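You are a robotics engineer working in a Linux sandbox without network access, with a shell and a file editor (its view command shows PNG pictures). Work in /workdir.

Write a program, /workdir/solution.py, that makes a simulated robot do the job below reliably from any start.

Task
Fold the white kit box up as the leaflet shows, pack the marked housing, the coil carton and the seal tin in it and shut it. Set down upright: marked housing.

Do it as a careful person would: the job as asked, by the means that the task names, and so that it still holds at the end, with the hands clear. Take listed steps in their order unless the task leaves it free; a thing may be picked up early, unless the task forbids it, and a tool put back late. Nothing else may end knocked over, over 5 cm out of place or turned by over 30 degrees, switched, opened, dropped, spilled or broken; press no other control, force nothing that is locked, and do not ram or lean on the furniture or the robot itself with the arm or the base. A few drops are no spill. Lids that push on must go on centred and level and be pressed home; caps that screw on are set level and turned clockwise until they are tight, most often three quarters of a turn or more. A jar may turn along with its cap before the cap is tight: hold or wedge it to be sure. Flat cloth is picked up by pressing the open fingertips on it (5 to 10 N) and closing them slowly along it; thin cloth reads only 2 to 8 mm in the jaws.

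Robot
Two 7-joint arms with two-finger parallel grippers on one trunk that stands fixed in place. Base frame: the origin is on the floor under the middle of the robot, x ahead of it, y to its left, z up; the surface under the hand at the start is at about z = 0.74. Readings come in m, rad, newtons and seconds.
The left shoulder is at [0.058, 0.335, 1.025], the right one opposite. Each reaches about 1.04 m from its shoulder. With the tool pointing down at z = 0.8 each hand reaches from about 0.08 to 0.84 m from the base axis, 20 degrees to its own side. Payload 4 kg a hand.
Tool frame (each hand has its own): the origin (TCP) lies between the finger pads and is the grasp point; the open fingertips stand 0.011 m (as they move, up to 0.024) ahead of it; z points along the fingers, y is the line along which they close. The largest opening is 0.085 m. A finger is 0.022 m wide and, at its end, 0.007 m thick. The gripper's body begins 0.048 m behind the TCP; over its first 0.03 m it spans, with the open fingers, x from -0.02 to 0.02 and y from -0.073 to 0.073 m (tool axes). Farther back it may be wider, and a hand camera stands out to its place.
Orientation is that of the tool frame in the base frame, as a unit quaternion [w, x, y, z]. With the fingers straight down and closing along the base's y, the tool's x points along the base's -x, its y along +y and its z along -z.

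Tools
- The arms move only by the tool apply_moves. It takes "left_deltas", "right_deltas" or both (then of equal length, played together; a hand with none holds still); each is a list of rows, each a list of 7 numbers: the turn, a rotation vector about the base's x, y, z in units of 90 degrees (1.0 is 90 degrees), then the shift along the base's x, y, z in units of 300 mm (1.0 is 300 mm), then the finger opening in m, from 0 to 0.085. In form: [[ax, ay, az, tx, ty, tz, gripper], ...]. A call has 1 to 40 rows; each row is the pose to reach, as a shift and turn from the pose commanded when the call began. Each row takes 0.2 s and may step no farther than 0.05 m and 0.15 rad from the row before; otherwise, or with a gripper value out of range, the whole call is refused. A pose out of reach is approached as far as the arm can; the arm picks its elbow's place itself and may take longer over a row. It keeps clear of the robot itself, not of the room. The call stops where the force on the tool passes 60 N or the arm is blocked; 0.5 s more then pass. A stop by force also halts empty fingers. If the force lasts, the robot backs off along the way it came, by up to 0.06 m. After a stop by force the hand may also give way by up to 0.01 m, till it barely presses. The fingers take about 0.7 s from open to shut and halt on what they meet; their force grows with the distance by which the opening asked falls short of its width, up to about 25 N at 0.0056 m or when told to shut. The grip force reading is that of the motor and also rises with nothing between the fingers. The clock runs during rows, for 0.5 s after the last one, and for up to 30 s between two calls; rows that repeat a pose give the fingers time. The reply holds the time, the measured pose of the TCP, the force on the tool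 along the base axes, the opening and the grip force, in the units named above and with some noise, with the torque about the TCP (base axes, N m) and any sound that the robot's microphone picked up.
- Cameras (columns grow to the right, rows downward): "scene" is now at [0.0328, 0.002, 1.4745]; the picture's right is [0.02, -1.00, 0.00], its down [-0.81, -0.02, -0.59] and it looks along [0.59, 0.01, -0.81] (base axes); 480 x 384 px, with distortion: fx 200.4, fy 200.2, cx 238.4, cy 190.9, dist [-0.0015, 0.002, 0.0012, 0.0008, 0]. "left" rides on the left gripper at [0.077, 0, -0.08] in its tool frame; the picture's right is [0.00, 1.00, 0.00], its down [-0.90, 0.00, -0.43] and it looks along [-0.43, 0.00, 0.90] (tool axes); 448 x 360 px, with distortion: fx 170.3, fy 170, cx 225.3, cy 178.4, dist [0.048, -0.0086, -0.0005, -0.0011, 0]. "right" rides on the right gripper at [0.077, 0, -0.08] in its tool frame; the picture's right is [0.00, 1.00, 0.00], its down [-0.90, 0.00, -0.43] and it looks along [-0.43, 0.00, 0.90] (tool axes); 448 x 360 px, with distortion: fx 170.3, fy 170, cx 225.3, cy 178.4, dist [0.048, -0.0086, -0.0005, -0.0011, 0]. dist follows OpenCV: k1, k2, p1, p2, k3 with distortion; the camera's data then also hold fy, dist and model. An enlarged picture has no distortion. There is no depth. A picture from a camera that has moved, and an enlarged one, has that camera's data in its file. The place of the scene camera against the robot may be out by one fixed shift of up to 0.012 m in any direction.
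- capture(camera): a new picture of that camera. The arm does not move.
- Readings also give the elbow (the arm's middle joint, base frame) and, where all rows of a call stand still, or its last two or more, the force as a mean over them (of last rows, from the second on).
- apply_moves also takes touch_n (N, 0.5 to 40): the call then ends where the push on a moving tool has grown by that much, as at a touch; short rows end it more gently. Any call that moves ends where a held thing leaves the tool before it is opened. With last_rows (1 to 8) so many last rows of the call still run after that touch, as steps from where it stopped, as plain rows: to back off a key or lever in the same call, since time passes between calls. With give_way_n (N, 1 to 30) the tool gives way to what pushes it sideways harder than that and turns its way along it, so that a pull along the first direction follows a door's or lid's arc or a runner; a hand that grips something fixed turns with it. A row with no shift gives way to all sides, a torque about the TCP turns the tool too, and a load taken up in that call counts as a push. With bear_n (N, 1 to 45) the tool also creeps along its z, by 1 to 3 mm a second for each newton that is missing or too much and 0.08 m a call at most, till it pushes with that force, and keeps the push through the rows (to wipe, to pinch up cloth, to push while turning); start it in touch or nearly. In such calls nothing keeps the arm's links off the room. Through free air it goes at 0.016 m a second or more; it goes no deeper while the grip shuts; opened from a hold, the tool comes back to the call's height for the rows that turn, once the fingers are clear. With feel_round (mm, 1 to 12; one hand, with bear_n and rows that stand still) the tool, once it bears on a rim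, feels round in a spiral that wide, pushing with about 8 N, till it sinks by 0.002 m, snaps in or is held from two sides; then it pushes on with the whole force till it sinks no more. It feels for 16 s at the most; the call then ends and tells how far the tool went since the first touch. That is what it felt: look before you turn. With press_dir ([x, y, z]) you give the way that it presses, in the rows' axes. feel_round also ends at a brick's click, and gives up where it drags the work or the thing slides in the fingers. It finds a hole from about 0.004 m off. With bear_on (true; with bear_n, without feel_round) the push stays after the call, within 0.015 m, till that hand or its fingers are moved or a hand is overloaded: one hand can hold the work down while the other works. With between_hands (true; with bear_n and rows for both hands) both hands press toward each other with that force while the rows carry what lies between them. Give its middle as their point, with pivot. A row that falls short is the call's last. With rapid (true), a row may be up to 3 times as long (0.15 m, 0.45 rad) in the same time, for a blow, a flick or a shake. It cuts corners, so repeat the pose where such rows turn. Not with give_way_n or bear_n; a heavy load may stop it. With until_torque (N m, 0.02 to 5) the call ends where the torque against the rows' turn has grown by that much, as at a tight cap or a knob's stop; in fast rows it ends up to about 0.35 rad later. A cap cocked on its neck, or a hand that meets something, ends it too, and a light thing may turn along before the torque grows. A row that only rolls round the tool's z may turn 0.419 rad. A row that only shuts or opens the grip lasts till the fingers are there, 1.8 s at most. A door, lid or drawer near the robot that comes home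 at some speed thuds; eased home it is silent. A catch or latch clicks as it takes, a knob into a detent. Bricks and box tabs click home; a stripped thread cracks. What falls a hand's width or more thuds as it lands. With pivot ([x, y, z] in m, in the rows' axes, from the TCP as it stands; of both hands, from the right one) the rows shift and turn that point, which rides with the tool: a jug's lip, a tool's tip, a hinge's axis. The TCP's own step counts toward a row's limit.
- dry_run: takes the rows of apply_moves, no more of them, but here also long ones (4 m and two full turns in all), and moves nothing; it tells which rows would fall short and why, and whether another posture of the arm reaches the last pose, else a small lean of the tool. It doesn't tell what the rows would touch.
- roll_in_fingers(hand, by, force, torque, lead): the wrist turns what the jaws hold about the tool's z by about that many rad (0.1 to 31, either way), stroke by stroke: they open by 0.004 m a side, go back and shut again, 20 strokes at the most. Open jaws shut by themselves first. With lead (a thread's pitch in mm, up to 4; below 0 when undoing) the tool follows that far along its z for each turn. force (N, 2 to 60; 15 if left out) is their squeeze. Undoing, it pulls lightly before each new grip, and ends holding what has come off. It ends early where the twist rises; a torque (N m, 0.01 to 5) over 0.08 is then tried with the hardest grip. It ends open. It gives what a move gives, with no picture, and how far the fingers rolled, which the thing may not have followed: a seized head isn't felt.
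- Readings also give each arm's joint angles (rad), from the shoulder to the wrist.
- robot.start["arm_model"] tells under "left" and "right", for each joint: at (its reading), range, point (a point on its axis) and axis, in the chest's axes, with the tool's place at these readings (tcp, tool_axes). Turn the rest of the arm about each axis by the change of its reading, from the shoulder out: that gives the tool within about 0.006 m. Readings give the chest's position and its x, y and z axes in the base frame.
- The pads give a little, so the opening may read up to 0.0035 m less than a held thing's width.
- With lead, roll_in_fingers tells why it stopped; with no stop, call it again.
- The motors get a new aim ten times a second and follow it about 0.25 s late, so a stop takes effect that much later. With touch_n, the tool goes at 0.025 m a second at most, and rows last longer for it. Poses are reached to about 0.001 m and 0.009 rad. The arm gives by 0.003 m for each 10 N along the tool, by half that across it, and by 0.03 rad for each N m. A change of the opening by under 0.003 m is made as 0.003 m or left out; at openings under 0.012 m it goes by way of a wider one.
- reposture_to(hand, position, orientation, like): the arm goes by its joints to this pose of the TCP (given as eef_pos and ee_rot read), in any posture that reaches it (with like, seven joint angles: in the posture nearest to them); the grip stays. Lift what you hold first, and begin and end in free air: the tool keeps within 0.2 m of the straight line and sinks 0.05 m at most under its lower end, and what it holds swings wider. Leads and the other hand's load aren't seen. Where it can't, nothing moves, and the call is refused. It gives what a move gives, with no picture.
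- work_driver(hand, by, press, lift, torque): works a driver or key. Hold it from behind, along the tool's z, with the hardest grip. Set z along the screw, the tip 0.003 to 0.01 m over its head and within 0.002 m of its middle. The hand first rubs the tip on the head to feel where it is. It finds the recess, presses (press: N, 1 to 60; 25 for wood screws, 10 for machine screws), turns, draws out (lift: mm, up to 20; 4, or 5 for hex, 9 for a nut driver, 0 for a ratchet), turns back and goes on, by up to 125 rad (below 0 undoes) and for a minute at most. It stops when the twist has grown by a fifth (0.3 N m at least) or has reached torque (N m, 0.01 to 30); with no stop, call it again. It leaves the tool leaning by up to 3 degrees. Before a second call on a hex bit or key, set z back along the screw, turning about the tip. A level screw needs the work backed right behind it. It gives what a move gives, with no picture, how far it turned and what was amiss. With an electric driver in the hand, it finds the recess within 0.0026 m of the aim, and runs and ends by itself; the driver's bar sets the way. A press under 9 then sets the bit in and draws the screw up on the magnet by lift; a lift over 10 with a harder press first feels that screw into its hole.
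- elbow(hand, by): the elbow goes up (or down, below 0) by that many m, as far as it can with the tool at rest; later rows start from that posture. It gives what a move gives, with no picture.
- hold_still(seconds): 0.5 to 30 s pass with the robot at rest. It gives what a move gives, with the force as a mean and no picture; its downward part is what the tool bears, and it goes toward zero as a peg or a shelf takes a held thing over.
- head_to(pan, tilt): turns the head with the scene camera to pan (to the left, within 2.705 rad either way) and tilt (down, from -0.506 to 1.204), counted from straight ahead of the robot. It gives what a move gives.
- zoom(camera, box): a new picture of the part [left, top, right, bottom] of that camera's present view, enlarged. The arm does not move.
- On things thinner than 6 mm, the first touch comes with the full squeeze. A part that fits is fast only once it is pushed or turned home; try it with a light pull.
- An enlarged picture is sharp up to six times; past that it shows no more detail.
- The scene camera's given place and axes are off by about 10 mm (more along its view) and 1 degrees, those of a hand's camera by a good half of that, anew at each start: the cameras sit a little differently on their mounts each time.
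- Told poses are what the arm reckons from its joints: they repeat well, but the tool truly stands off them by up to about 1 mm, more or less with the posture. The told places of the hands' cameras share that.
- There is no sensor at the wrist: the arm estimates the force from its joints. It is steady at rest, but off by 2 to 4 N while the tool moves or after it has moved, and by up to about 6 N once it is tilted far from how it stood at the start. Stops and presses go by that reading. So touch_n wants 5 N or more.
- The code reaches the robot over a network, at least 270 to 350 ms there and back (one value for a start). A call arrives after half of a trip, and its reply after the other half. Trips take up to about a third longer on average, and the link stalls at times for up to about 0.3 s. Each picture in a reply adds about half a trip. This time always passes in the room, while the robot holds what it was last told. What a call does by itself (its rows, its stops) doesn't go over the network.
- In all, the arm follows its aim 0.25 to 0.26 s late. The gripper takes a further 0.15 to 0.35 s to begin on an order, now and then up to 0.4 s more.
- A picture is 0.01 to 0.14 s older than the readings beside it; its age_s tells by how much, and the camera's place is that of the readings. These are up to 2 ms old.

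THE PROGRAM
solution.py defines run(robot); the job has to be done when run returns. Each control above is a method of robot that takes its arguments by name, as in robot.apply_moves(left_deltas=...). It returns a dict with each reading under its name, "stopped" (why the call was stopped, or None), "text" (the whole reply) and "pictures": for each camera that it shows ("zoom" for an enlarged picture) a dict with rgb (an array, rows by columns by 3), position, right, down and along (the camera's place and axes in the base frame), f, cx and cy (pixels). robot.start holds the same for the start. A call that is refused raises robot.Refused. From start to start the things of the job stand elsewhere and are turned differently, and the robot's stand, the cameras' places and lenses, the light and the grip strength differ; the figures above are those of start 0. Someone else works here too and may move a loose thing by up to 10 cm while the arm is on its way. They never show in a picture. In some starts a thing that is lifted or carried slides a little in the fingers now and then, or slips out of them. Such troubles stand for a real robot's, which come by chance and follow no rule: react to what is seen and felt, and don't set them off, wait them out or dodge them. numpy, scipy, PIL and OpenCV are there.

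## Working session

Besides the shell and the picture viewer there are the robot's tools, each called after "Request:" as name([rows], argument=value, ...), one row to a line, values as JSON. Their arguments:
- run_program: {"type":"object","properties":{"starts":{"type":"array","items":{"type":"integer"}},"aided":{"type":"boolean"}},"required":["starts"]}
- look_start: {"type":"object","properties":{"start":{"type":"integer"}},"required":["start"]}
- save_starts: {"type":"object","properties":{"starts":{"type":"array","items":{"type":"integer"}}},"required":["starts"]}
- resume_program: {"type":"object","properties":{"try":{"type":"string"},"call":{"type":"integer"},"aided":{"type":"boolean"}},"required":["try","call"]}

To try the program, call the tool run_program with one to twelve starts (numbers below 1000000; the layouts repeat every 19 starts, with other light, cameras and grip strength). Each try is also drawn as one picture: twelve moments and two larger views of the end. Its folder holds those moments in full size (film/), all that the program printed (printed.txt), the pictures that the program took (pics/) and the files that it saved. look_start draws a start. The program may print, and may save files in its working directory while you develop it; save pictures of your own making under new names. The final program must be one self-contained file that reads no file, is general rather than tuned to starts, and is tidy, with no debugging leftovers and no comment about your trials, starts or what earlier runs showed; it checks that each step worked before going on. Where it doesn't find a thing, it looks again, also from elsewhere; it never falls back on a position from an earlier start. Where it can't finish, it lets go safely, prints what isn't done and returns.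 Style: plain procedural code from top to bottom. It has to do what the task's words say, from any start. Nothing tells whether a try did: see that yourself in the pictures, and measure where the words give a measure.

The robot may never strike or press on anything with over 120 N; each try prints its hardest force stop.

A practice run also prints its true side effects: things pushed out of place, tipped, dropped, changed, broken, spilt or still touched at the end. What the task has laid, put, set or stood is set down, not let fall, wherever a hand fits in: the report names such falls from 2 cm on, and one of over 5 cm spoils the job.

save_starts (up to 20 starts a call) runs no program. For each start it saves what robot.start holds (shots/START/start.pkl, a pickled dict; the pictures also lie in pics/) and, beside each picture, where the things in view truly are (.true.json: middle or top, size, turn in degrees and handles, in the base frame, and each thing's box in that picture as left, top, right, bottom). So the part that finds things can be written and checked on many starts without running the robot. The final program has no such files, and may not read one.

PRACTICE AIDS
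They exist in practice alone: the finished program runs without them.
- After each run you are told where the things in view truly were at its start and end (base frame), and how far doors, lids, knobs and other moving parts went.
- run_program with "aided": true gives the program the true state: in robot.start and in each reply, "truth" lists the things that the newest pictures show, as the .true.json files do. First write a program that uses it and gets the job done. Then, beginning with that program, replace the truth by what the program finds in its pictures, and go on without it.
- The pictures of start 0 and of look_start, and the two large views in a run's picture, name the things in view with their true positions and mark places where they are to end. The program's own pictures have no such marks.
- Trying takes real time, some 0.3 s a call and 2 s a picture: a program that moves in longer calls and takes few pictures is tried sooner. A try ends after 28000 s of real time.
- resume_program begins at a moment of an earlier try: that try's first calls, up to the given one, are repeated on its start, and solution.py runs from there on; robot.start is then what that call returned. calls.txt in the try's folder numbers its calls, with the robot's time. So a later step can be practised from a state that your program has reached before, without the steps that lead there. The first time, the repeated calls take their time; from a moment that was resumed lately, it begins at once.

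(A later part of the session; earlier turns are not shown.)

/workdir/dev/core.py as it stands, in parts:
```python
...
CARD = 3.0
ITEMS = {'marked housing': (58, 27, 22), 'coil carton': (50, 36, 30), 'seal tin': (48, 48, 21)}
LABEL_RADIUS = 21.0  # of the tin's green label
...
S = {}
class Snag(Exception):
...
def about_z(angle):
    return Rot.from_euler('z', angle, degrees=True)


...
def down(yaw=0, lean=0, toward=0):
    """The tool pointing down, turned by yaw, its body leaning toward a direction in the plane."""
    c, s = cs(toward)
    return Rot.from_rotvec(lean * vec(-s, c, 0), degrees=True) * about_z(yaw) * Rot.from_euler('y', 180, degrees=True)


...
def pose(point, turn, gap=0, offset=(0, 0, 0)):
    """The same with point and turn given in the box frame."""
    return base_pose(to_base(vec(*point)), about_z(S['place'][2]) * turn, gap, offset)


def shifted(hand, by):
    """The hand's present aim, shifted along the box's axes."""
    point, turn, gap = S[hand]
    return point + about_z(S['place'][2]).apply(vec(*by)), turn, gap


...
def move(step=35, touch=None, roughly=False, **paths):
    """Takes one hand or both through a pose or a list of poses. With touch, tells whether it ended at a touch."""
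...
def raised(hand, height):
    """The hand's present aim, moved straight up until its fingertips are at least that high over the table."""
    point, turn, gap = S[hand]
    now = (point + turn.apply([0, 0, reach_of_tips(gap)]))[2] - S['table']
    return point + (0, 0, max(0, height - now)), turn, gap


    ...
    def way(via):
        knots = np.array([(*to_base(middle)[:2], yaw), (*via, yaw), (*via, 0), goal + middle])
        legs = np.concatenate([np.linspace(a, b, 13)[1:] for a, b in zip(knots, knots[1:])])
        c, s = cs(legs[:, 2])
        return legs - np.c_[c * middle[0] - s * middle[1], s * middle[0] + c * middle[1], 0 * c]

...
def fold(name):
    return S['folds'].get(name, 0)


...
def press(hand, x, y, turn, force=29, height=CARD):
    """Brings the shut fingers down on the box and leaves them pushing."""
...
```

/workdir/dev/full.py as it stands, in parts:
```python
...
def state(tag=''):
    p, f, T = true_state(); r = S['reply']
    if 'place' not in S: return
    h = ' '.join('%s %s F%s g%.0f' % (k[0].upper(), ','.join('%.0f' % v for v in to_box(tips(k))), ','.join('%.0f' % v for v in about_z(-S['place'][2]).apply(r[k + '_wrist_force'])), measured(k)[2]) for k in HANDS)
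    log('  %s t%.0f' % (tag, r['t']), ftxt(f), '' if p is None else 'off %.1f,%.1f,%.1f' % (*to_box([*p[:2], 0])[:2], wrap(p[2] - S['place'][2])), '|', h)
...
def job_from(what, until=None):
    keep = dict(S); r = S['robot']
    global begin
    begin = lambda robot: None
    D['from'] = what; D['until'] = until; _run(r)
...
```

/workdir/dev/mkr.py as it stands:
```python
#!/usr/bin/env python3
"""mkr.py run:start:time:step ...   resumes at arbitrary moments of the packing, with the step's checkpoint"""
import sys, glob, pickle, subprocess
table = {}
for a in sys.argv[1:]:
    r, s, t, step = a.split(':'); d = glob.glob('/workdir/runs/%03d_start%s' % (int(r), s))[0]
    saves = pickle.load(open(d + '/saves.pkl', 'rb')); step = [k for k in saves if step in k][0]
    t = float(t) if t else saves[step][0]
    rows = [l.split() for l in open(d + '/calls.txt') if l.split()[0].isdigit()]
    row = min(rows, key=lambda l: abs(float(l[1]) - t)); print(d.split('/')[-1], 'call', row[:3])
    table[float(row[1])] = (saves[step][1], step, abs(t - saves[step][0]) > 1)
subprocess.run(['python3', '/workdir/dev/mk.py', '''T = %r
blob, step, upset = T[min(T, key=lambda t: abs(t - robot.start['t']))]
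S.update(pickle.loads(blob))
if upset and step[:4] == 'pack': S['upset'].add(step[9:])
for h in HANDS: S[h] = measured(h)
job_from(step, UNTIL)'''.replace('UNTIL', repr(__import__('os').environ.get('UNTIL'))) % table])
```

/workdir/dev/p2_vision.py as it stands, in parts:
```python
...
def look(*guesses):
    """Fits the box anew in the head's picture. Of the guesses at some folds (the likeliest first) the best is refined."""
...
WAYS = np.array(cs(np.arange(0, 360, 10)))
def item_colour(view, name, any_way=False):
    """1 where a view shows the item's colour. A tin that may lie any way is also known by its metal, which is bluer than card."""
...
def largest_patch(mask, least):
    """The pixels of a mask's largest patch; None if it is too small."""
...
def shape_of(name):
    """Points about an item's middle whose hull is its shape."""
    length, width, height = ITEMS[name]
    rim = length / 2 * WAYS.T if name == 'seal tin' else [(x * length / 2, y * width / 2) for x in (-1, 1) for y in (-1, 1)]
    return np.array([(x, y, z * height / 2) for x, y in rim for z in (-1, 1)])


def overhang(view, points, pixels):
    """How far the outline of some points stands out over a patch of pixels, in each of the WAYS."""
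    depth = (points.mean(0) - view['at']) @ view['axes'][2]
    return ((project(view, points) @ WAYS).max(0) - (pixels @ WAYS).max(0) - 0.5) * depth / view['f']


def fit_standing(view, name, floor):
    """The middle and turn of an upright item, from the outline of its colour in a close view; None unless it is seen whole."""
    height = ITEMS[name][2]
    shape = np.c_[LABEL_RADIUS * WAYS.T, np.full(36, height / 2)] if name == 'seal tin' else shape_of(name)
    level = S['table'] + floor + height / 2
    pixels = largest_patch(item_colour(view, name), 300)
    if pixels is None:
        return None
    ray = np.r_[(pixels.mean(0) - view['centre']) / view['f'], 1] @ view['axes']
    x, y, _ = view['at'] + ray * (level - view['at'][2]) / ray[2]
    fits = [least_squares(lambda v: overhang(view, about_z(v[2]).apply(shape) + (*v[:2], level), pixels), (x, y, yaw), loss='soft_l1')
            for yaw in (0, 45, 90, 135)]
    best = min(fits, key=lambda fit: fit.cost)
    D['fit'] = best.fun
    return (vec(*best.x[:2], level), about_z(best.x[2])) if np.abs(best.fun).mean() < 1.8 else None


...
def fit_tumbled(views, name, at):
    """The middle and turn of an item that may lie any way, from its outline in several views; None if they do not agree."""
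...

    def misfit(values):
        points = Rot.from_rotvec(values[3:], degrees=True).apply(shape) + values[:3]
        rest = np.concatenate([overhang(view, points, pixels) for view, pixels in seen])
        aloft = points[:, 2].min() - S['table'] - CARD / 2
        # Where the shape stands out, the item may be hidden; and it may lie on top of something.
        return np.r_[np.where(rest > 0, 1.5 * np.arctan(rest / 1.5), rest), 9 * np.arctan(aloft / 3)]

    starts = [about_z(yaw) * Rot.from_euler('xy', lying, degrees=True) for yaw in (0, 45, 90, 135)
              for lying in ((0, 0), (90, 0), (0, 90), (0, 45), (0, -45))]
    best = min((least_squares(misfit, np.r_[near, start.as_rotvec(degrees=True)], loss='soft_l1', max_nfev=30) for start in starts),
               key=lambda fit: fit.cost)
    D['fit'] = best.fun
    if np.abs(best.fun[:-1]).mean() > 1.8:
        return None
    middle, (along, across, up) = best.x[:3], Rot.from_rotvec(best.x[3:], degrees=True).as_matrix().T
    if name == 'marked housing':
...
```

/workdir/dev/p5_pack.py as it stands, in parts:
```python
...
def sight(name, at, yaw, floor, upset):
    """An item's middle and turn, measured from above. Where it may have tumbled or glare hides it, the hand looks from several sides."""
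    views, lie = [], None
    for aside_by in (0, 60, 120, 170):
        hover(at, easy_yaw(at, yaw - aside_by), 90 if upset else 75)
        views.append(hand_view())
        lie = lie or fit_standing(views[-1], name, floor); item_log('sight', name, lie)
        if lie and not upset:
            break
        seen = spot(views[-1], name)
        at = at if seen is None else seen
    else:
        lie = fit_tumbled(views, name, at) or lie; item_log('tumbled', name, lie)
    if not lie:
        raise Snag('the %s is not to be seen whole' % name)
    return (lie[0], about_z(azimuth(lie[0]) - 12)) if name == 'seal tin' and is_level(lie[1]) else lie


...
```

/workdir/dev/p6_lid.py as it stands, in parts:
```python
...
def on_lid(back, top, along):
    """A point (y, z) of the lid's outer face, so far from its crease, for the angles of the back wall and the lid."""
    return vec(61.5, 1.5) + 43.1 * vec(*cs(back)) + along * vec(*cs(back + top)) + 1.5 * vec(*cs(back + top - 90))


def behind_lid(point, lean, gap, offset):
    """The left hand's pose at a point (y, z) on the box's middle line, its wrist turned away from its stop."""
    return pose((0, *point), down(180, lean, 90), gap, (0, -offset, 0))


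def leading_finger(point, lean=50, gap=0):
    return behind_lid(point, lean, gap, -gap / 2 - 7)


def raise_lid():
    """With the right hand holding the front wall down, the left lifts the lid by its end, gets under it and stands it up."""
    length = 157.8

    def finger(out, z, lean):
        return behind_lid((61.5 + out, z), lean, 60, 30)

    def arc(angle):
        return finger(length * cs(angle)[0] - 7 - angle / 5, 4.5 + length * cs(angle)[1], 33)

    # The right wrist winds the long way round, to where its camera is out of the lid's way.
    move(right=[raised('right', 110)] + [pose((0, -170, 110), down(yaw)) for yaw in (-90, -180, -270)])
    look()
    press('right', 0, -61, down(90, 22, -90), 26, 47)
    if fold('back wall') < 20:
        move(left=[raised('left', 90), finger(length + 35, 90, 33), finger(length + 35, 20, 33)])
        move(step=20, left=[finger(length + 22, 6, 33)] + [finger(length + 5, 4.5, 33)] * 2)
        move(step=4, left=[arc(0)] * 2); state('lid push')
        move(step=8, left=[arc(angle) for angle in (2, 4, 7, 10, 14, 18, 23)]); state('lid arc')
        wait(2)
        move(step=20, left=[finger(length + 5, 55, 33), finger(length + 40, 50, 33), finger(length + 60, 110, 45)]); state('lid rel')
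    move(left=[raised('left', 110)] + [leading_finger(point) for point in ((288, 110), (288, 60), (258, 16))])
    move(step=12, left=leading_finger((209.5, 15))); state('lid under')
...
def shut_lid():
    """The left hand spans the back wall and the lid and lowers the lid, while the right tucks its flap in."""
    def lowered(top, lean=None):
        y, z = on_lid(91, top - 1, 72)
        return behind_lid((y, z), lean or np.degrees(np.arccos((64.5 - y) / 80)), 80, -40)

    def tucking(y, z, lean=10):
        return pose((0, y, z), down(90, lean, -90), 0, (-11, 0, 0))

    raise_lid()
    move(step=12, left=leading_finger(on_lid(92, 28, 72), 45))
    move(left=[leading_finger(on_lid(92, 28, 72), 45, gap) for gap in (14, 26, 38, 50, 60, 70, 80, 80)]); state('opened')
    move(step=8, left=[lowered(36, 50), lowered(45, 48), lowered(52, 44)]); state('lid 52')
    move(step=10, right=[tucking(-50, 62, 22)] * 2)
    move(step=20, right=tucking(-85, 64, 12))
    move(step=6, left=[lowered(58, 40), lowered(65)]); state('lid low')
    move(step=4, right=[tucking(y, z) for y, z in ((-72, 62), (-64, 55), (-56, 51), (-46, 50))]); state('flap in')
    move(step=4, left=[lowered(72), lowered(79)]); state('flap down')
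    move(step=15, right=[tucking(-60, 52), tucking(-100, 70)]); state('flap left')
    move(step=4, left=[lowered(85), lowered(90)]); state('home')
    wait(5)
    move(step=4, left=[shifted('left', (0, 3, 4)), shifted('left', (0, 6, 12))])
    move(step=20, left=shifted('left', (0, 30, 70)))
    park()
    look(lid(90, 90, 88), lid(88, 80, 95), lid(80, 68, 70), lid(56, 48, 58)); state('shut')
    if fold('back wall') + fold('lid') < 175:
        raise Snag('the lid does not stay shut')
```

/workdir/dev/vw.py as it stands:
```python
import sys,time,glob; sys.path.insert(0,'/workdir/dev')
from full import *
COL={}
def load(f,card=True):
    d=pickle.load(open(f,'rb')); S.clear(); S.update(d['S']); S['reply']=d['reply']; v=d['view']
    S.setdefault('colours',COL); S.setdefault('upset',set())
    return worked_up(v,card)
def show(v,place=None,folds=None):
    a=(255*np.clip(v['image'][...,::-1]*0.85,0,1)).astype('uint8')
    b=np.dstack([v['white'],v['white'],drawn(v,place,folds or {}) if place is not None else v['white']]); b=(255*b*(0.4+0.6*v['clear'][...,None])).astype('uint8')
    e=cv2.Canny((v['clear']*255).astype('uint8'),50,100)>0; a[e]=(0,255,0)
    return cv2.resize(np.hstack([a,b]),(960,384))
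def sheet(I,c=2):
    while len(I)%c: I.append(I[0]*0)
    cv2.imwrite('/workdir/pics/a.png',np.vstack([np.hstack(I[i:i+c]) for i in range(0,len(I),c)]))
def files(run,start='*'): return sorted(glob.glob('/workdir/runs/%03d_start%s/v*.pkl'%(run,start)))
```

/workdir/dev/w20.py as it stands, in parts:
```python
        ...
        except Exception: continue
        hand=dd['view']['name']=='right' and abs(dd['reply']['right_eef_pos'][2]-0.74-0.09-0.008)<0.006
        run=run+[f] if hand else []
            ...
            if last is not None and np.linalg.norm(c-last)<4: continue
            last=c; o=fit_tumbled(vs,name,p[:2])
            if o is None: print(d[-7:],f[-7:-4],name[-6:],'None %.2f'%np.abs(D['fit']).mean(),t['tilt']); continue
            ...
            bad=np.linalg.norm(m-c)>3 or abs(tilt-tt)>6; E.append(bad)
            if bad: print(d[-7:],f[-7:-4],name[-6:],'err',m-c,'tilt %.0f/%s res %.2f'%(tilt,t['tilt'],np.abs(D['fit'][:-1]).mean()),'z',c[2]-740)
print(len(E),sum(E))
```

View /workdir/pics/a.png

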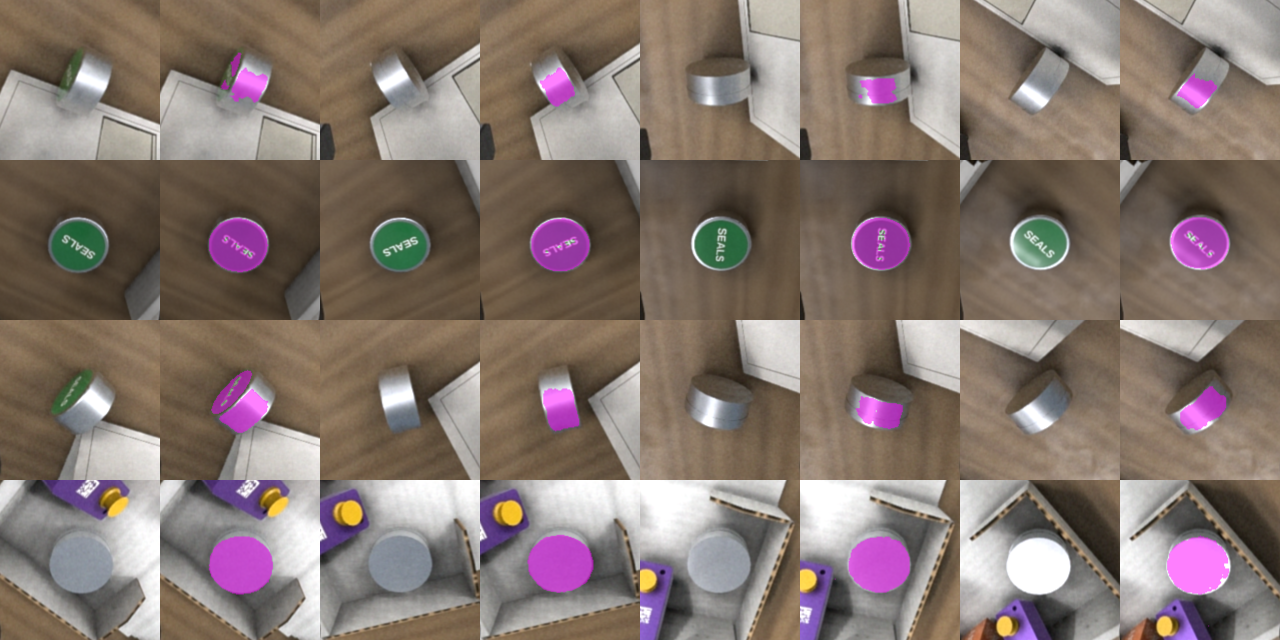

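```bash
cd /workdir; python3 - <<'EOF'
p='/workdir/dev/p2_vision.py'; s=open(p).read()
a=s.index("        rest = np.concatenate([overhang(view, points, pixels) for view, pixels in seen])"); b=s.index("    starts = [about_z(yaw)")
s=s[:a]+'''        # The tin's lower parts mirror the table, and any item may be partly hidden or lie on top of something.
        sure = points[points[:, 2] > points[:, 2].max() - 8] if name == 'seal tin' else points
        rest = [np.minimum(0, overhang(view, points, pixels)) + 1.5 * np.arctan(np.maximum(0, overhang(view, sure, pixels)) / 1.5)
                for view, pixels in seen]
        return np.r_[np.ravel(rest), 9 * np.arctan((points[:, 2].min() - S['table'] - CARD / 2) / 3)]

'''+s[b:]
open(p,'w').write(s)
p='/workdir/dev/p5_pack.py'; s=open(p).read()
s=s.replace("        if lie and not upset:\n","        if lie and (name == 'seal tin' or not upset):\n")
open(p,'w').write(s)
p='dev/w20.py'; s=open(p).read()
s=s.replace("if bad: print","if bad or name[0]=='s': print")
open(p,'w').write(s)
EOF
UNTIL='shut the lid' python3 dev/mkr.py 55:67:463:housing 55:69:525:carton 55:70:588:carton 55:72:649:carton; sed -i 's/-0.09-0.008)<0.006/-0.09-0.006)<0.009/' dev/w20.py; time python3 dev/w20.py 52 53 54 55
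```

```text
055_start67 call ['195', '462.9', 's']
055_start69 call ['231', '525.1', 's']
055_start70 call ['254', '587.9', 's']
055_start72 call ['291', '649.0', 's']
start59 026 al tin err [ 1.1  2.5 -2.6] tilt 46/88 res 0.24 z 24.0
start59 026 al tin err [-3.  -0.2  8.1] tilt 31/180 res 0.19 z 13.0
start59 053 al tin err [-7.3 -4.6  3.8] tilt 63/88 res 0.53 z 24.0
start59 065 al tin err [-0.3  1.5  2.3] tilt 35/0 res 0.13 z 10.0
start64 090 al tin err [-0.7 -1.9  4.7] tilt 29/180 res 0.16 z 13.0
start65 055 ousing err [0.2 2.9 0.9] tilt 90/90 res 0.78 z 14.0
start65 090 al tin err [-2.1  0.6  6.1] tilt 27/180 res 0.19 z 13.0
start66 074 al tin err [-0.3 -0.   2. ] tilt 43/0 res 0.05 z 10.0
start68 055 ousing err [-0.7 -2.8 -2. ] tilt 60/51 res 1.31 z 36.0
start71 075 al tin err [0.8 1.1 1.8] tilt 43/0 res 0.08 z 10.0
start73 096 al tin err [-1.8 -0.5  4.5] tilt 20/180 res 0.19 z 13.0
53 11
real	0m59.678s
user	0m59.623s
sys	0m0.271s
```

```bash
cd /workdir; python3 - <<'EOF'
p='/workdir/dev/p2_vision.py'; s=open(p).read()
a=s.index("        # The tin's lower parts mirror"); b=s.index("    starts = [about_z(yaw)")
s=s[:a]+'''        rest = np.concatenate([overhang(view, points, pixels) for view, pixels in seen])
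        aloft = points[:, 2].min() - S['table'] - CARD / 2
        # Where the shape stands out, the item may be hidden; and it may lie on top of something.
        return np.r_[np.where(rest > 0, 1.5 * np.arctan(rest / 1.5), rest), 9 * np.arctan(aloft / 3)]

'''+s[b:]
s=s.replace("def fit_standing(view, name, floor):","def fit_standing(view, name, floor, any_way):")
s=s.replace('''    height = ITEMS[name][2]
    shape = np.c_[LABEL_RADIUS * WAYS.T, np.full(36, height / 2)] if name == 'seal tin' else shape_of(name)
''','''    length, _, height = ITEMS[name]
    disc = np.c_[(length / 2 if any_way else LABEL_RADIUS) * WAYS.T, np.full(36, height / 2)]
    shape = disc if name == 'seal tin' else shape_of(name)
''')
s=s.replace("pixels = largest_patch(item_colour(view, name), 300)","pixels = largest_patch(item_colour(view, name, any_way), 300)")
open(p,'w').write(s)
p='/workdir/dev/p5_pack.py'; s=open(p).read()
s=s.replace("fit_standing(views[-1], name, floor)","fit_standing(views[-1], name, floor, upset)")
open(p,'w').write(s)
p='dev/w20.py'; s=open(p).read()
s=s.replace("            last=c; o=fit_tumbled(vs,name,p[:2])","""            last=c
            if name[0]=='s':
                for v in vs:
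                    l=fit_standing(v,name,c[2]-740>11 and 3,True); print('    ',None if l is None else (l[0]-c)[:2],'%.1f'%np.abs(D['fit']).mean(),end='')
                print(t['tilt'])
            continue""")
open('dev/w22.py','w').write(s)
EOF
UNTIL='shut the lid' python3 dev/mkr.py 55:67:463:housing 55:69:525:carton 55:70:588:carton 55:72:649:carton;  python3 dev/w22.py 52 53 54 55
```

```text
055_start67 call ['195', '462.9', 's']
055_start69 call ['231', '525.1', 's']
055_start70 call ['254', '587.9', 's']
055_start72 call ['291', '649.0', 's']
     None 2.7     None 6.4     None 6.6     None 6.088
     [-0.3  0.8] 0.3     [-0.7  0.7] 0.3     [-0.4  0.2] 0.8     [-1.5  0.4] 0.7180
     None 5.8     None 8.7     None 8.8     None 9.488
     [-0.   1.2] 0.9     [0.3 0.5] 1.0     [-1.1 -0.2] 1.6     [-2.2  0.4] 1.50
     [ 0.8 -1.7] 0.9     [-0.8 -0.6] 1.3     [-0.2  0.3] 0.7     [0.3 0.1] 0.4180
     [-1.2  2.1] 0.7     [-0.7  2.3] 1.1     [-0.6  2.2] 1.2     [-1.1  0.5] 0.4180
     [ 1.3 -0.4] 1.5     [ 1.2 -1.3] 1.4     None 1.8     None 2.10
     [ 1.9 -0.5] 1.0     [ 1.  -0.2] 1.0     [ 0.9 -0.1] 1.3     [0.4 0.3] 1.30
     [-0.   0.1] 0.6     [-1.2  0.5] 0.6     [-1.7  1.2] 0.7     [-1.5  1.4] 0.2180
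0 0
```

Request:
resume_program(try="055_start70", call=254, aided=true)

```text
start 70: the program ran to its end; ended at 773 s after 88 calls; force stops 0; side effects: none; picture: runs/056_start70/film.png
truly, at the start (base frame, m): white kit box middle [0.398, 0.152, 0.741], turned 21.0 degrees; marked housing middle [0.637, -0.066, 0.756], turned 129.0 degrees; white kit box inside top [0.397, 0.153, 0.743], turned 21.0 degrees; coil carton middle [0.49, -0.106, 0.755], turned -169.0 degrees; seal tin middle [0.405, -0.111, 0.75], turned 32.0 degrees; white kit box right side middle [0.494, 0.188, 0.741], turned to 0.0 degrees (shut 90.0, open 0.0); white kit box right front ear middle [0.524, 0.108, 0.741], turned to -0.0 degrees (shut 90.0, open 0.0); white kit box right back ear middle [0.465, 0.265, 0.741], turned to 0.0 degrees (shut 90.0, open 0.0); white kit box front wall middle [0.427, 0.074, 0.741], turned to -0.0 degrees (shut 90.0, open 0.0); white kit box back wall middle [0.369, 0.23, 0.741], turned to -0.0 degrees (shut 90.0, open 0.0); white kit box wall top middle [0.436, 0.051, 0.741], turned to -0.0 degrees (shut 90.0, open 0.0); white kit box right lid wing middle [0.427, 0.338, 0.741], turned to 0.0 degrees (shut 90.0, open 0.0); white kit box inner wall middle [0.444, 0.028, 0.741], turned to 0.0 degrees (shut 90.0, open 0.0); leaflet middle [0.773, 0.239, 0.873], turned -87.0 degrees; white kit box lid middle [0.341, 0.303, 0.741], turned to -0.0 degrees (shut 90.0, open 0.0); white kit box left side middle [0.301, 0.116, 0.741], turned to 0.0 degrees (shut 90.0, open 0.0)
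truly, at the end (base frame, m): white kit box middle [0.468, 0.169, 0.741], turned 0.0 degrees; marked housing middle [0.463, 0.174, 0.759], turned 91.0 degrees; white kit box inside top [0.468, 0.171, 0.743], turned 0.0 degrees; coil carton middle [0.421, 0.174, 0.758], turned -90.0 degrees; seal tin middle [0.508, 0.175, 0.753], turned 11.0 degrees; white kit box lid flap middle [0.467, 0.396, 0.755], turned to 54.6 degrees (shut 90.0, open 0.0); red plug middle [0.341, -0.355, 0.747], turned -90.0 degrees; red plug middle [0.341, -0.415, 0.747], turned -90.0 degrees; red air hose middle [0.46, -0.385, 0.743]; white kit box left lid wing middle [0.391, 0.333, 0.757], turned to 92.8 degrees (shut 90.0, open 0.0); yellow plug middle [0.341, -0.475, 0.747], turned -90.0 degrees; white kit box lid middle [0.468, 0.33, 0.742], turned to -0.1 degrees (shut 90.0, open 0.0); white kit box right lid wing middle [0.543, 0.333, 0.757], turned to 95.5 degrees (shut 90.0, open 0.0); white kit box left back ear middle [0.41, 0.228, 0.763], turned to 87.9 degrees (shut 90.0, open 0.0); white kit box back wall middle [0.468, 0.252, 0.742], turned to 0.0 degrees (shut 90.0, open 0.0); white kit box right back ear middle [0.525, 0.228, 0.763], turned to 88.0 degrees (shut 90.0, open 0.0)
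truly, parts that move: white kit box right side turns from 90 (shut) to 0 (open) degrees: 0 at the start, 0 to 136.2 on the way, 89.5 at the end; white kit box right front ear turns from 90 (shut) to 0 (open) degrees: -0 at the start, -3.7 to 156.3 on the way, 89.5 at the end; white kit box right back ear turns from 90 (shut) to 0 (open) degrees: 0 at the start, -3.7 to 154.3 on the way, 88 at the end; white kit box front wall turns from 90 (shut) to 0 (open) degrees: -0 at the start, -0 to 91.3 on the way, 89.3 at the end; white kit box back wall turns from 90 (shut) to 0 (open) degrees: -0 at the start, -0.4 to 1.1 on the way, 0 at the end; white kit box wall top turns from 90 (shut) to 0 (open) degrees: -0 at the start, -0 to 94.7 on the way, 92.6 at the end; white kit box right lid wing turns from 90 (shut) to 0 (open) degrees: 0 at the start, 0 to 161.9 on the way, 95.5 at the end; white kit box inner wall turns from 90 (shut) to 0 (open) degrees: 0 at the start, 0 to 123.4 on the way, 86.5 at the end
Could not pack the coil carton: the fingers come down on something.
```

```bash
cd /workdir; cut -c1-170 $(ls -d runs/* | tail -1)/log.txt | grep -vE '^  (lid|flap|opened|home|sight|carried|lift|down)'
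```

```text
PACK THE COIL CARTON
  tumbled carton t603 err [-0.7 -0.6  0.4  2.1] tilt 88 res 1.1 box [-54.9 -20.4  20.8] yaw -112 tilt=90 g84.9 F0 fz1 tipz 89.7
  plan 30 yaw -110 slant -0 height 14
  look v6 moved 0.7 q0.90 s0.82 err -0.9,-1.2,-0.5
  press f0 -0 k 2.3 t622 Ls=90 Rs=90 LBe=88 RBe=88 T=93 I=86 Fl=55 Lw=93 Rw=96 off -0.9,-1.2,-0.5 | L 0,159,5 F-7,3,30 g0 R -74,-550,250 F-1,0,0 g85
  on top carton t631 in tool [-1.   0.8 42. ] box [-54.8 -19.7  20.8] yaw -112 tilt=90 g0.0 F32 fz3 tipz 39.9
  drawn carton t634 in tool [ 1.5 -1.  42. ] box [-45.6   2.3  20.8] yaw -112 tilt=90 g0.0 F32 fz6 tipz 39.9
SNAG pack the coil carton the fingers come down on something
  look v8 moved 1.9 q0.91 s1.00 err -0.5,-1.8,-0.4
  tumbled carton t659 err [-1.3 -0.1 -0.2  1.8] tilt 87 res 1.1 box [-45.4   1.8  20.8] yaw -112 tilt=90 g85.0 F0 fz0 tipz 89.7
  plan 50 yaw -20 slant 87 height 14
  grip carton t671 in tool [-2.2 -0.4 14.7] box [-45.4   1.8  20.8] yaw -112 tilt=90 g50.8 F42 fz0 tipz 15.9
  clearing coil carton [572. -60.] 55.0
  released carton t685 in tool [-59.1   0.6  39.4] box [ 105.9 -242.3   14.8] yaw -160 tilt=0 g56.4 F0 fz-0 tipz 75.1
  tumbled carton t704 err [ 1.  -1.1 -1.3  0.5] tilt 1 res 0.8 box [ 105.9 -242.3   14.8] yaw -160 tilt=0 g85.0 F0 fz1 tipz 89.3
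  plan 50 yaw -70 slant 0 height 11
  grip carton t716 in tool [ 1.7 -0.5 19. ] box [ 105.9 -242.3   14.8] yaw -160 tilt=0 g49.9 F42 fz1 tipz 14.0
  look v19 moved 0.3 q0.92 s0.66 err -0.8,-2.0,-0.4
  released carton t731 in tool [ 1.2  0.2 75.7] box [-47.5   3.5  17.8] yaw -90 tilt=0 g56.1 F0 fz-0 tipz 74.9
  look v20 moved 0.4 q0.91 s1.00 err -0.6,-1.7,-0.4
  packed [-45.3   3.6]
PACK THE SEAL TIN
  plan 48 yaw 21 slant -0 height 7
  grip al tin t753 in tool [ 0.3  0.4 17.4] box [ -64.6 -283.    10.8] yaw 31 tilt=0 g47.1 F42 fz0 tipz 8.0
  look v25 moved 0.3 q0.91 s0.76 err -0.8,-1.9,-0.5
  released al tin t767 in tool [10.3  0.4 80.1] box [39.4  4.  12.8] yaw 11 tilt=0 g53.9 F0 fz-0 tipz 74.7
  look v26 moved 0.3 q0.91 s1.00 err -0.5,-1.7,-0.4
  packed [46.9  8.5]
ERR Traceback (most recent call last):
  File "solution.py", line 1522, in run
    job_from(step, 'shut the lid')
    ~~~~~~~~^^^^^^^^^^^^^^^^^^^^^^
  File "solution.py", line 1489, in job_from
    D['from'] = what; D['until'] = until; _run(r)
                                          ~~~~^^^
  File "solution.py", line 1371, in run
    if skip(what): continue
       ~~~~^^^^^^
  File "solution.py", line 1474, in skip
    if what == D.get('until'): raise Exception('until')
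                               ^^^^^^^^^^^^^^^^^^^^^^^^
Exception: until

end t772 cpu 6
```

Request:
resume_program(try="055_start69", call=231, aided=true)

```text
start 69: the program ran to its end; ended at 666 s after 66 calls; force stops 0; side effects: none; picture: runs/057_start69/film.png
truly, at the start (base frame, m): white kit box middle [0.454, 0.152, 0.741], turned -3.0 degrees; marked housing middle [0.461, -0.198, 0.756], turned 101.0 degrees; white kit box inside top [0.454, 0.153, 0.743], turned -3.0 degrees; coil carton middle [0.374, -0.121, 0.755], turned 73.0 degrees; seal tin middle [0.57, -0.194, 0.75], turned -49.0 degrees; white kit box right side middle [0.557, 0.147, 0.741], turned to 0.0 degrees (shut 90.0, open 0.0); white kit box right back ear middle [0.561, 0.229, 0.741], turned to 0.0 degrees (shut 90.0, open 0.0); white kit box back wall middle [0.458, 0.235, 0.741], turned to -0.0 degrees (shut 90.0, open 0.0); white kit box right front ear middle [0.553, 0.062, 0.741], turned to -0.0 degrees (shut 90.0, open 0.0); white kit box front wall middle [0.45, 0.069, 0.741], turned to -0.0 degrees (shut 90.0, open 0.0); white kit box wall top middle [0.449, 0.044, 0.741], turned to -0.0 degrees (shut 90.0, open 0.0); white kit box right lid wing middle [0.555, 0.311, 0.741], turned to 0.0 degrees (shut 90.0, open 0.0); white kit box inner wall middle [0.448, 0.019, 0.741], turned to 0.0 degrees (shut 90.0, open 0.0); white kit box lid middle [0.462, 0.313, 0.741], turned to -0.0 degrees (shut 90.0, open 0.0); white kit box left side middle [0.351, 0.157, 0.741], turned to 0.0 degrees (shut 90.0, open 0.0); white kit box left back ear middle [0.355, 0.239, 0.741], turned to 0.0 degrees (shut 90.0, open 0.0)
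truly, at the end (base frame, m): white kit box middle [0.467, 0.152, 0.741], turned -2.0 degrees; marked housing middle [0.463, 0.157, 0.759], turned 88.0 degrees; white kit box inside top [0.467, 0.153, 0.743], turned -2.0 degrees; coil carton middle [0.422, 0.159, 0.758], turned -92.0 degrees; seal tin middle [0.507, 0.156, 0.753], turned -55.0 degrees; red plug middle [0.341, -0.405, 0.747], turned -90.0 degrees; white kit box lid flap middle [0.476, 0.379, 0.755], turned to 54.0 degrees (shut 90.0, open 0.0); red air hose middle [0.46, -0.435, 0.743]; red plug middle [0.341, -0.465, 0.747], turned -90.0 degrees; white kit box left lid wing middle [0.397, 0.318, 0.757], turned to 93.7 degrees (shut 90.0, open 0.0); yellow plug middle [0.341, -0.525, 0.747], turned -90.0 degrees; white kit box lid middle [0.473, 0.313, 0.742], turned to -0.1 degrees (shut 90.0, open 0.0); white kit box right lid wing middle [0.549, 0.312, 0.757], turned to 94.0 degrees (shut 90.0, open 0.0); white kit box left back ear middle [0.412, 0.213, 0.763], turned to 87.4 degrees (shut 90.0, open 0.0); white kit box back wall middle [0.47, 0.235, 0.742], turned to 0.1 degrees (shut 90.0, open 0.0); white kit box right back ear middle [0.527, 0.208, 0.763], turned to 89.4 degrees (shut 90.0, open 0.0)
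truly, parts that move: white kit box right side turns from 90 (shut) to 0 (open) degrees: 0 at the start, 0 to 136.6 on the way, 89.5 at the end; white kit box right back ear turns from 90 (shut) to 0 (open) degrees: 0 at the start, -4.6 to 155.6 on the way, 89.4 at the end; white kit box back wall turns from 90 (shut) to 0 (open) degrees: -0 at the start, -0.3 to 0.9 on the way, 0.1 at the end; white kit box right front ear turns from 90 (shut) to 0 (open) degrees: -0 at the start, -4.6 to 155.5 on the way, 89.5 at the end; white kit box front wall turns from 90 (shut) to 0 (open) degrees: -0 at the start, -0 to 91.4 on the way, 89.3 at the end; white kit box wall top turns from 90 (shut) to 0 (open) degrees: -0 at the start, -0 to 93.8 on the way, 92.2 at the end; white kit box right lid wing turns from 90 (shut) to 0 (open) degrees: 0 at the start, 0 to 159.3 on the way, 94 at the end; white kit box inner wall turns from 90 (shut) to 0 (open) degrees: 0 at the start, 0 to 122.1 on the way, 86.9 at the end
Could not pack the coil carton: the fingers come down on something.
```

Request:
resume_program(try="055_start67", call=195, aided=true)

```text
start 67: the program ran to its end; ended at 628 s after 78 calls; force stops 0; side effects: none; picture: runs/058_start67/film.png
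truly, at the start (base frame, m): white kit box middle [0.396, 0.129, 0.741], turned -2.0 degrees; marked housing middle [0.517, -0.022, 0.756], turned -158.0 degrees; white kit box inside top [0.396, 0.131, 0.743], turned -2.0 degrees; coil carton middle [0.625, -0.094, 0.755], turned -75.0 degrees; seal tin middle [0.287, -0.056, 0.75], turned -16.0 degrees; white kit box right lid wing middle [0.494, 0.29, 0.741], turned to 0.0 degrees (shut 90.0, open 0.0); white kit box right back ear middle [0.502, 0.208, 0.741], turned to 0.0 degrees (shut 90.0, open 0.0); white kit box lid middle [0.402, 0.29, 0.741], turned to -0.0 degrees (shut 90.0, open 0.0); white kit box back wall middle [0.399, 0.212, 0.741], turned to -0.0 degrees (shut 90.0, open 0.0); white kit box lid flap middle [0.404, 0.364, 0.741], turned to 0.0 degrees (shut 90.0, open 0.0); white kit box right side middle [0.499, 0.126, 0.741], turned to 0.0 degrees (shut 90.0, open 0.0); white kit box left lid wing middle [0.309, 0.296, 0.741], turned to 0.0 degrees (shut 90.0, open 0.0); white kit box left back ear middle [0.296, 0.215, 0.741], turned to 0.0 degrees (shut 90.0, open 0.0); red air hose middle [0.41, -0.335, 0.743]; leaflet middle [0.763, 0.189, 0.873], turned -94.0 degrees; white kit box right front ear middle [0.496, 0.04, 0.741], turned to -0.0 degrees (shut 90.0, open 0.0)
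truly, at the end (base frame, m): white kit box middle [0.438, 0.193, 0.741], turned -3.0 degrees; marked housing middle [0.434, 0.198, 0.759], turned 87.0 degrees; white kit box inside top [0.438, 0.195, 0.743], turned -3.0 degrees; coil carton middle [0.393, 0.201, 0.758], turned -93.0 degrees; seal tin middle [0.478, 0.198, 0.753], turned -58.0 degrees; white kit box lid flap middle [0.449, 0.42, 0.756], turned to 53.9 degrees (shut 90.0, open 0.0); white kit box left lid wing middle [0.37, 0.36, 0.757], turned to 94.6 degrees (shut 90.0, open 0.0); red air hose middle [0.41, -0.335, 0.743]; red plug middle [0.291, -0.365, 0.747], turned -90.0 degrees; yellow plug middle [0.291, -0.425, 0.747], turned -90.0 degrees; white kit box lid middle [0.445, 0.354, 0.742], turned to 0.1 degrees (shut 90.0, open 0.0); red plug middle [0.291, -0.305, 0.747], turned -90.0 degrees; white kit box right lid wing middle [0.522, 0.353, 0.757], turned to 93.1 degrees (shut 90.0, open 0.0); white kit box left back ear middle [0.383, 0.255, 0.763], turned to 87.2 degrees (shut 90.0, open 0.0); white kit box back wall middle [0.442, 0.276, 0.742], turned to 0.0 degrees (shut 90.0, open 0.0); white kit box right back ear middle [0.498, 0.249, 0.763], turned to 88.6 degrees (shut 90.0, open 0.0)
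truly, parts that move: white kit box right lid wing turns from 90 (shut) to 0 (open) degrees: 0 at the start, 0 to 157.9 on the way, 93.1 at the end; white kit box right back ear turns from 90 (shut) to 0 (open) degrees: 0 at the start, -6.1 to 154.7 on the way, 88.6 at the end; white kit box lid turns from 90 (shut) to 0 (open) degrees: -0 at the start, -0.1 to 0.2 on the way, 0.1 at the end; white kit box back wall turns from 90 (shut) to 0 (open) degrees: -0 at the start, -0.8 to 1.1 on the way, 0 at the end; white kit box lid flap turns from 90 (shut) to 0 (open) degrees: 0 at the start, 0 to 96.5 on the way, 53.9 at the end; white kit box right side turns from 90 (shut) to 0 (open) degrees: 0 at the start, 0 to 137.3 on the way, 89.6 at the end; white kit box left lid wing turns from 90 (shut) to 0 (open) degrees: 0 at the start, 0 to 160.1 on the way, 94.6 at the end; white kit box left back ear turns from 90 (shut) to 0 (open) degrees: 0 at the start, -8 to 152.4 on the way, 87.2 at the end
```

```bash
cd /workdir; for d in $(ls -d runs/* | tail -2); do echo $d; sed '/^PACK THE SEAL/,$d' $d/log.txt | cut -c1-150 | grep -vE '^  (lid|flap|opened|home|sight|carried|lift|down|look|press)'; done
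```

```text
runs/057_start69
PACK THE COIL CARTON
  tumbled carton t542 err [  1.3   0.1  -1.9 -49.4] tilt 89 res 1.0 box [-51.5 -30.4  28. ] yaw -114 tilt=90 g85.0 F0 fz-0 tipz 91.8
  plan 36 yaw -103 slant 89 height 19
  on top carton t571 in tool [ 0.2  0.1 48.6] box [-51.3 -30.1  28. ] yaw -104 tilt=90 g0.0 F26 fz1 tipz 53.7
  drawn carton t574 in tool [ 15.9 -10.6  48.9] box [-47.9 -12.   32. ] yaw -101 tilt=126 g0.0 F26 fz9 tipz 58.1
SNAG pack the coil carton the fingers come down on something
  tumbled carton t600 err [ 0.5 -0.4 -2.8 -0.1] tilt 5 res 1.0 box [-42.8  10.9  18. ] yaw -101 tilt=180 g85.0 F0 fz0 tipz 90.5
  plan 50 yaw -13 slant 5 height 14
  grip carton t613 in tool [ 0.5  0.9 17.8] box [-42.8  11.9  18. ] yaw -101 tilt=180 g50.0 F32 fz2 tipz 16.0
  released carton t625 in tool [ 0.7  0.3 76.5] box [-46.7   4.5  18. ] yaw -90 tilt=180 g56.0 F0 fz0 tipz 75.9
  packed [-44.7   5.7]
runs/058_start67
PACK THE MARKED HOUSING
  tumbled ousing t480 err [-2.   0.1 -6.3  1.1] tilt 4 res 1.1 box [ -6.7 -63.9  62.1] yaw 91 tilt=2 g85.0 F0 fz-0 tipz 90.8
  plan 60 yaw -1 slant 4 height 51
  grip ousing t492 in tool [-1.   0.4  8.5] box [ -7.7 -63.9  62.1] yaw 91 tilt=2 g60.3 F33 fz-1 tipz 53.0
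  clearing marked housing [528. -40.] 0
  released ousing t504 in tool [-0.4  1.1 75.3] box [ 102.2 -232.4   16.1] yaw 92 tilt=0 g66.3 F0 fz-1 tipz 75.3
  plan 28 yaw -92 slant -0 height 7
  grip ousing t525 in tool [ 0.3  1.5 13.7] box [ 102.2 -232.4   16.1] yaw 91 tilt=0 g27.9 F33 fz0 tipz 7.2
  released ousing t539 in tool [ 0.   1.1 77.7] box [-4.4  2.9 19.1] yaw 90 tilt=0 g33.9 F0 fz1 tipz 74.8
  cap 0.0946318
  packed [-9.6  5.5]
PACK THE COIL CARTON
  plan 50 yaw -166 slant -0 height 11
  grip carton t575 in tool [ 0.1  0.5 17.4] box [ 201.4 -276.7   15.1] yaw -73 tilt=0 g50.1 F33 fz-0 tipz 12.7
  released carton t589 in tool [-0.8 -0.1 75.5] box [-45.7   4.3  18.1] yaw -90 tilt=0 g56.1 F0 fz-0 tipz 75.0
  packed [-44.2   5.8]
```

```bash
cd /workdir; cp dev/p6_lid.py dev/old_p6.txt; python3 - <<'EOF'
p='/workdir/dev/p6_lid.py'; s=open(p).read()
s=s.replace('''    """With the right hand holding the front wall down, the left lifts the lid by its end, gets under it and stands it up."""''',
'''    """The left hand lifts the lid by its end, gets under it and stands it up."""''')
hold='''    # The right wrist winds the long way round, to where its camera is out of the lid's way.
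    move(right=[raised('right', 110)] + [pose((0, -170, 110), down(yaw)) for yaw in (-90, -180, -270)])
    look()
    press('right', 0, -61, down(90, 22, -90), 26, 47)
'''
s=s.replace(hold,'')
a=s.index("    raise_lid()\n"); b=s.index("    move(step=10, right=[tucking(-50")
s=s[:a]+hold.replace("The right wrist winds the long way round, to where its camera is out of the lid's way.","The right hand holds the front wall down; its wrist winds the long way round, so that its camera is out of the lid's way.")+'''    if fold('lid') < 38:
        raise_lid()
        move(step=12, left=leading_finger(on_lid(92, 28, 72), 45))
        move(left=[leading_finger(on_lid(92, 28, 72), 45, gap) for gap in (14, 26, 38, 50, 60, 70, 80, 80)]); state('opened')
        move(step=8, left=[lowered(36, 50), lowered(45, 48)])
    else:
        # A lid that has sprung back from an earlier try stands up already.
        move(left=[raised('left', 150)] + [behind_lid(point, 44, 80, -40) for point in ((220, 150), (150, 110), (95, 90))]); state('behind')
    move(step=8, left=lowered(52, 44)); state('lid 52')
'''+s[b:]
open(p,'w').write(s)
EOF
sed -n '/^def shut_lid/,$p' dev/p6_lid.py | head -32
python3 dev/mk.py "
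global move
_move = move
def move(*a, **k):
    if k.get('step') == 4 and 'right' in k and not D.get('failed'):
        D['failed'] = True; return
    if k.get('step') == 15 and 'right' in k and D.get('failed') is True:
        D['failed'] = 2; return _move(right=shifted('right', (0, -30, 20)))
    return _move(*a, **k)
job_from('shut the lid')
" 58:67 'shut the lid' 2>&1 | tail -1; python3 - <<'EOF'
import pickle
print({k:v[0] for k,v in pickle.load(open('/workdir/runs/055_start66/saves.pkl','rb')).items()})
EOF
tail -3 runs/058_start67/calls.txt
```

```text
def shut_lid():
    """The left hand spans the back wall and the lid and lowers the lid, while the right tucks its flap in."""
    def lowered(top, lean=None):
        y, z = on_lid(91, top - 1, 72)
        return behind_lid((y, z), lean or np.degrees(np.arccos((64.5 - y) / 80)), 80, -40)

    def tucking(y, z, lean=10):
        return pose((0, y, z), down(90, lean, -90), 0, (-11, 0, 0))

    # The right hand holds the front wall down; its wrist winds the long way round, so that its camera is out of the lid's way.
    move(right=[raised('right', 110)] + [pose((0, -170, 110), down(yaw)) for yaw in (-90, -180, -270)])
    look()
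    press('right', 0, -61, down(90, 22, -90), 26, 47)
    if fold('lid') < 38:
        raise_lid()
        move(step=12, left=leading_finger(on_lid(92, 28, 72), 45))
        move(left=[leading_finger(on_lid(92, 28, 72), 45, gap) for gap in (14, 26, 38, 50, 60, 70, 80, 80)]); state('opened')
        move(step=8, left=[lowered(36, 50), lowered(45, 48)])
    else:
        # A lid that has sprung back from an earlier try stands up already.
        move(left=[raised('left', 150)] + [behind_lid(point, 44, 80, -40) for point in ((220, 150), (150, 110), (95, 90))]); state('behind')
    move(step=8, left=lowered(52, 44)); state('lid 52')
    move(step=10, right=[tucking(-50, 62, 22)] * 2)
    move(step=20, right=tucking(-85, 64, 12))
    move(step=6, left=[lowered(58, 40), lowered(65)]); state('lid low')
    move(step=4, right=[tucking(y, z) for y, z in ((-72, 62), (-64, 55), (-56, 51), (-46, 50))]); state('flap in')
    move(step=4, left=[lowered(72), lowered(79)]); state('flap down')
    move(step=15, right=[tucking(-60, 52), tucking(-100, 70)]); state('flap left')
    move(step=4, left=[lowered(85), lowered(90)]); state('home')
    wait(5)
    move(step=4, left=[shifted('left', (0, 3, 4)), shifted('left', (0, 6, 12))])
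    move(step=20, left=shifted('left', (0, 30, 70)))
KeyError: 'shut the lid'
{'get ready': 0.0, 'lay the blank out': 24.5, 'make room': 99.4, 'raise the sides': 99.4, 'turn the back ears in': 180.9, 'turn the front ears in': 215.2, 'raise the front wall': 254.5, 'roll the front wall over': 280.7, 'raise the wings': 327.7, 'raise the flap': 390.4, 'pack the marked housing': 428.8, 'pack the coil carton': 512.0, 'pack the seal tin': 587.5, 'shut the lid': 662.0}
271 626.9 s apply_moves
272 627.3 s zoom
273 627.9 s zoom
```

```bash
cd /workdir; cat > dev/lidx.sh <<'EOF'
python3 /workdir/dev/mk.py "
global move
_move = move
def move(*a, **k):
    if k.get('step') == 4 and 'right' in k and not D.get('failed'):
        D['failed'] = True; return
    if k.get('step') == 15 and 'right' in k and D.get('failed') is True:
        D['failed'] = 2; return _move(right=shifted('right', (0, -30, 20)))
    return _move(*a, **k)
job_from('shut the lid')
" 55:66 'shut the lid'
EOF
sh dev/lidx.sh
```

```text
/workdir/runs/055_start66 662.0 call ['294']
```

Request:
resume_program(try="055_start66", call=294, aided=true)

```text
start 66: the program ran to its end; ended at 794 s after 84 calls; force stops 0; side effects: none; picture: runs/059_start66/film.png
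truly, at the start (base frame, m): white kit box middle [0.458, 0.259, 0.741], turned -13.0 degrees; marked housing middle [0.495, -0.148, 0.756], turned -162.0 degrees; white kit box inside top [0.458, 0.261, 0.743], turned -13.0 degrees; coil carton middle [0.524, -0.039, 0.755], turned 77.0 degrees; seal tin middle [0.377, 0.044, 0.75], turned -128.0 degrees; white kit box lid middle [0.494, 0.416, 0.741], turned to -0.0 degrees (shut 90.0, open 0.0); white kit box right lid wing middle [0.585, 0.398, 0.741], turned to 0.0 degrees (shut 90.0, open 0.0); white kit box back wall middle [0.476, 0.34, 0.741], turned to -0.0 degrees (shut 90.0, open 0.0); white kit box right back ear middle [0.576, 0.317, 0.741], turned to 0.0 degrees (shut 90.0, open 0.0); white kit box lid flap middle [0.51, 0.488, 0.741], turned to 0.0 degrees (shut 90.0, open 0.0); white kit box left lid wing middle [0.404, 0.44, 0.741], turned to 0.0 degrees (shut 90.0, open 0.0); white kit box left back ear middle [0.376, 0.363, 0.741], turned to 0.0 degrees (shut 90.0, open 0.0); white kit box right side middle [0.558, 0.236, 0.741], turned to 0.0 degrees (shut 90.0, open 0.0); leaflet middle [0.777, 0.264, 0.873], turned -88.0 degrees; white kit box left side middle [0.357, 0.282, 0.741], turned to 0.0 degrees (shut 90.0, open 0.0); white kit box front wall middle [0.439, 0.178, 0.741], turned to -0.0 degrees (shut 90.0, open 0.0)
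truly, at the end (base frame, m): white kit box middle [0.459, 0.255, 0.741], turned -3.0 degrees; marked housing middle [0.453, 0.261, 0.759], turned -93.0 degrees; white kit box inside top [0.459, 0.257, 0.743], turned -3.0 degrees; coil carton middle [0.415, 0.266, 0.758], turned -93.0 degrees; seal tin middle [0.502, 0.261, 0.753], turned -172.0 degrees; white kit box lid flap middle [0.462, 0.305, 0.896], turned to 41.3 degrees (shut 90.0, open 0.0); white kit box left lid wing middle [0.387, 0.319, 0.83], turned to 94.2 degrees (shut 90.0, open 0.0); white kit box lid middle [0.463, 0.331, 0.831], turned to 50.6 degrees (shut 90.0, open 0.0); red plug middle [0.341, -0.365, 0.747], turned -90.0 degrees; white kit box right lid wing middle [0.538, 0.311, 0.83], turned to 94.5 degrees (shut 90.0, open 0.0); yellow plug middle [0.341, -0.425, 0.747], turned -90.0 degrees; red air hose middle [0.46, -0.335, 0.743]; red plug middle [0.341, -0.305, 0.747], turned -90.0 degrees; white kit box left back ear middle [0.405, 0.318, 0.763], turned to 87.2 degrees (shut 90.0, open 0.0); white kit box back wall middle [0.463, 0.33, 0.759], turned to 52.0 degrees (shut 90.0, open 0.0); white kit box right back ear middle [0.519, 0.311, 0.763], turned to 88.2 degrees (shut 90.0, open 0.0)
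truly, parts that move: white kit box lid turns from 90 (shut) to 0 (open) degrees: -0 at the start, -0.1 to 86 on the way, 50.6 at the end; white kit box right lid wing turns from 90 (shut) to 0 (open) degrees: 0 at the start, 0 to 160.5 on the way, 94.5 at the end; white kit box back wall turns from 90 (shut) to 0 (open) degrees: -0 at the start, -0.3 to 90.6 on the way, 52 at the end; white kit box right back ear turns from 90 (shut) to 0 (open) degrees: 0 at the start, -4.5 to 155.6 on the way, 88.2 at the end; white kit box lid flap turns from 90 (shut) to 0 (open) degrees: 0 at the start, 0 to 95.7 on the way, 41.3 at the end; white kit box left lid wing turns from 90 (shut) to 0 (open) degrees: 0 at the start, 0 to 159.9 on the way, 94.2 at the end; white kit box left back ear turns from 90 (shut) to 0 (open) degrees: 0 at the start, -9.1 to 152.2 on the way, 87.2 at the end; white kit box right side turns from 90 (shut) to 0 (open) degrees: 0 at the start, 0 to 136.6 on the way, 89.5 at the end
Could not shut the lid: the lid does not stay shut.
Could not shut the lid: the box is not to be seen.
Could not shut the lid: the box is not to be seen.
Could not shut the lid: the box is not to be seen.
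Could not shut the lid: the box is not to be seen.
Could not shut the lid: the box is not to be seen.
Could not shut the lid: the box is not to be seen.
Could not shut the lid: the box is not to be seen.
Not done: shut the lid.
```

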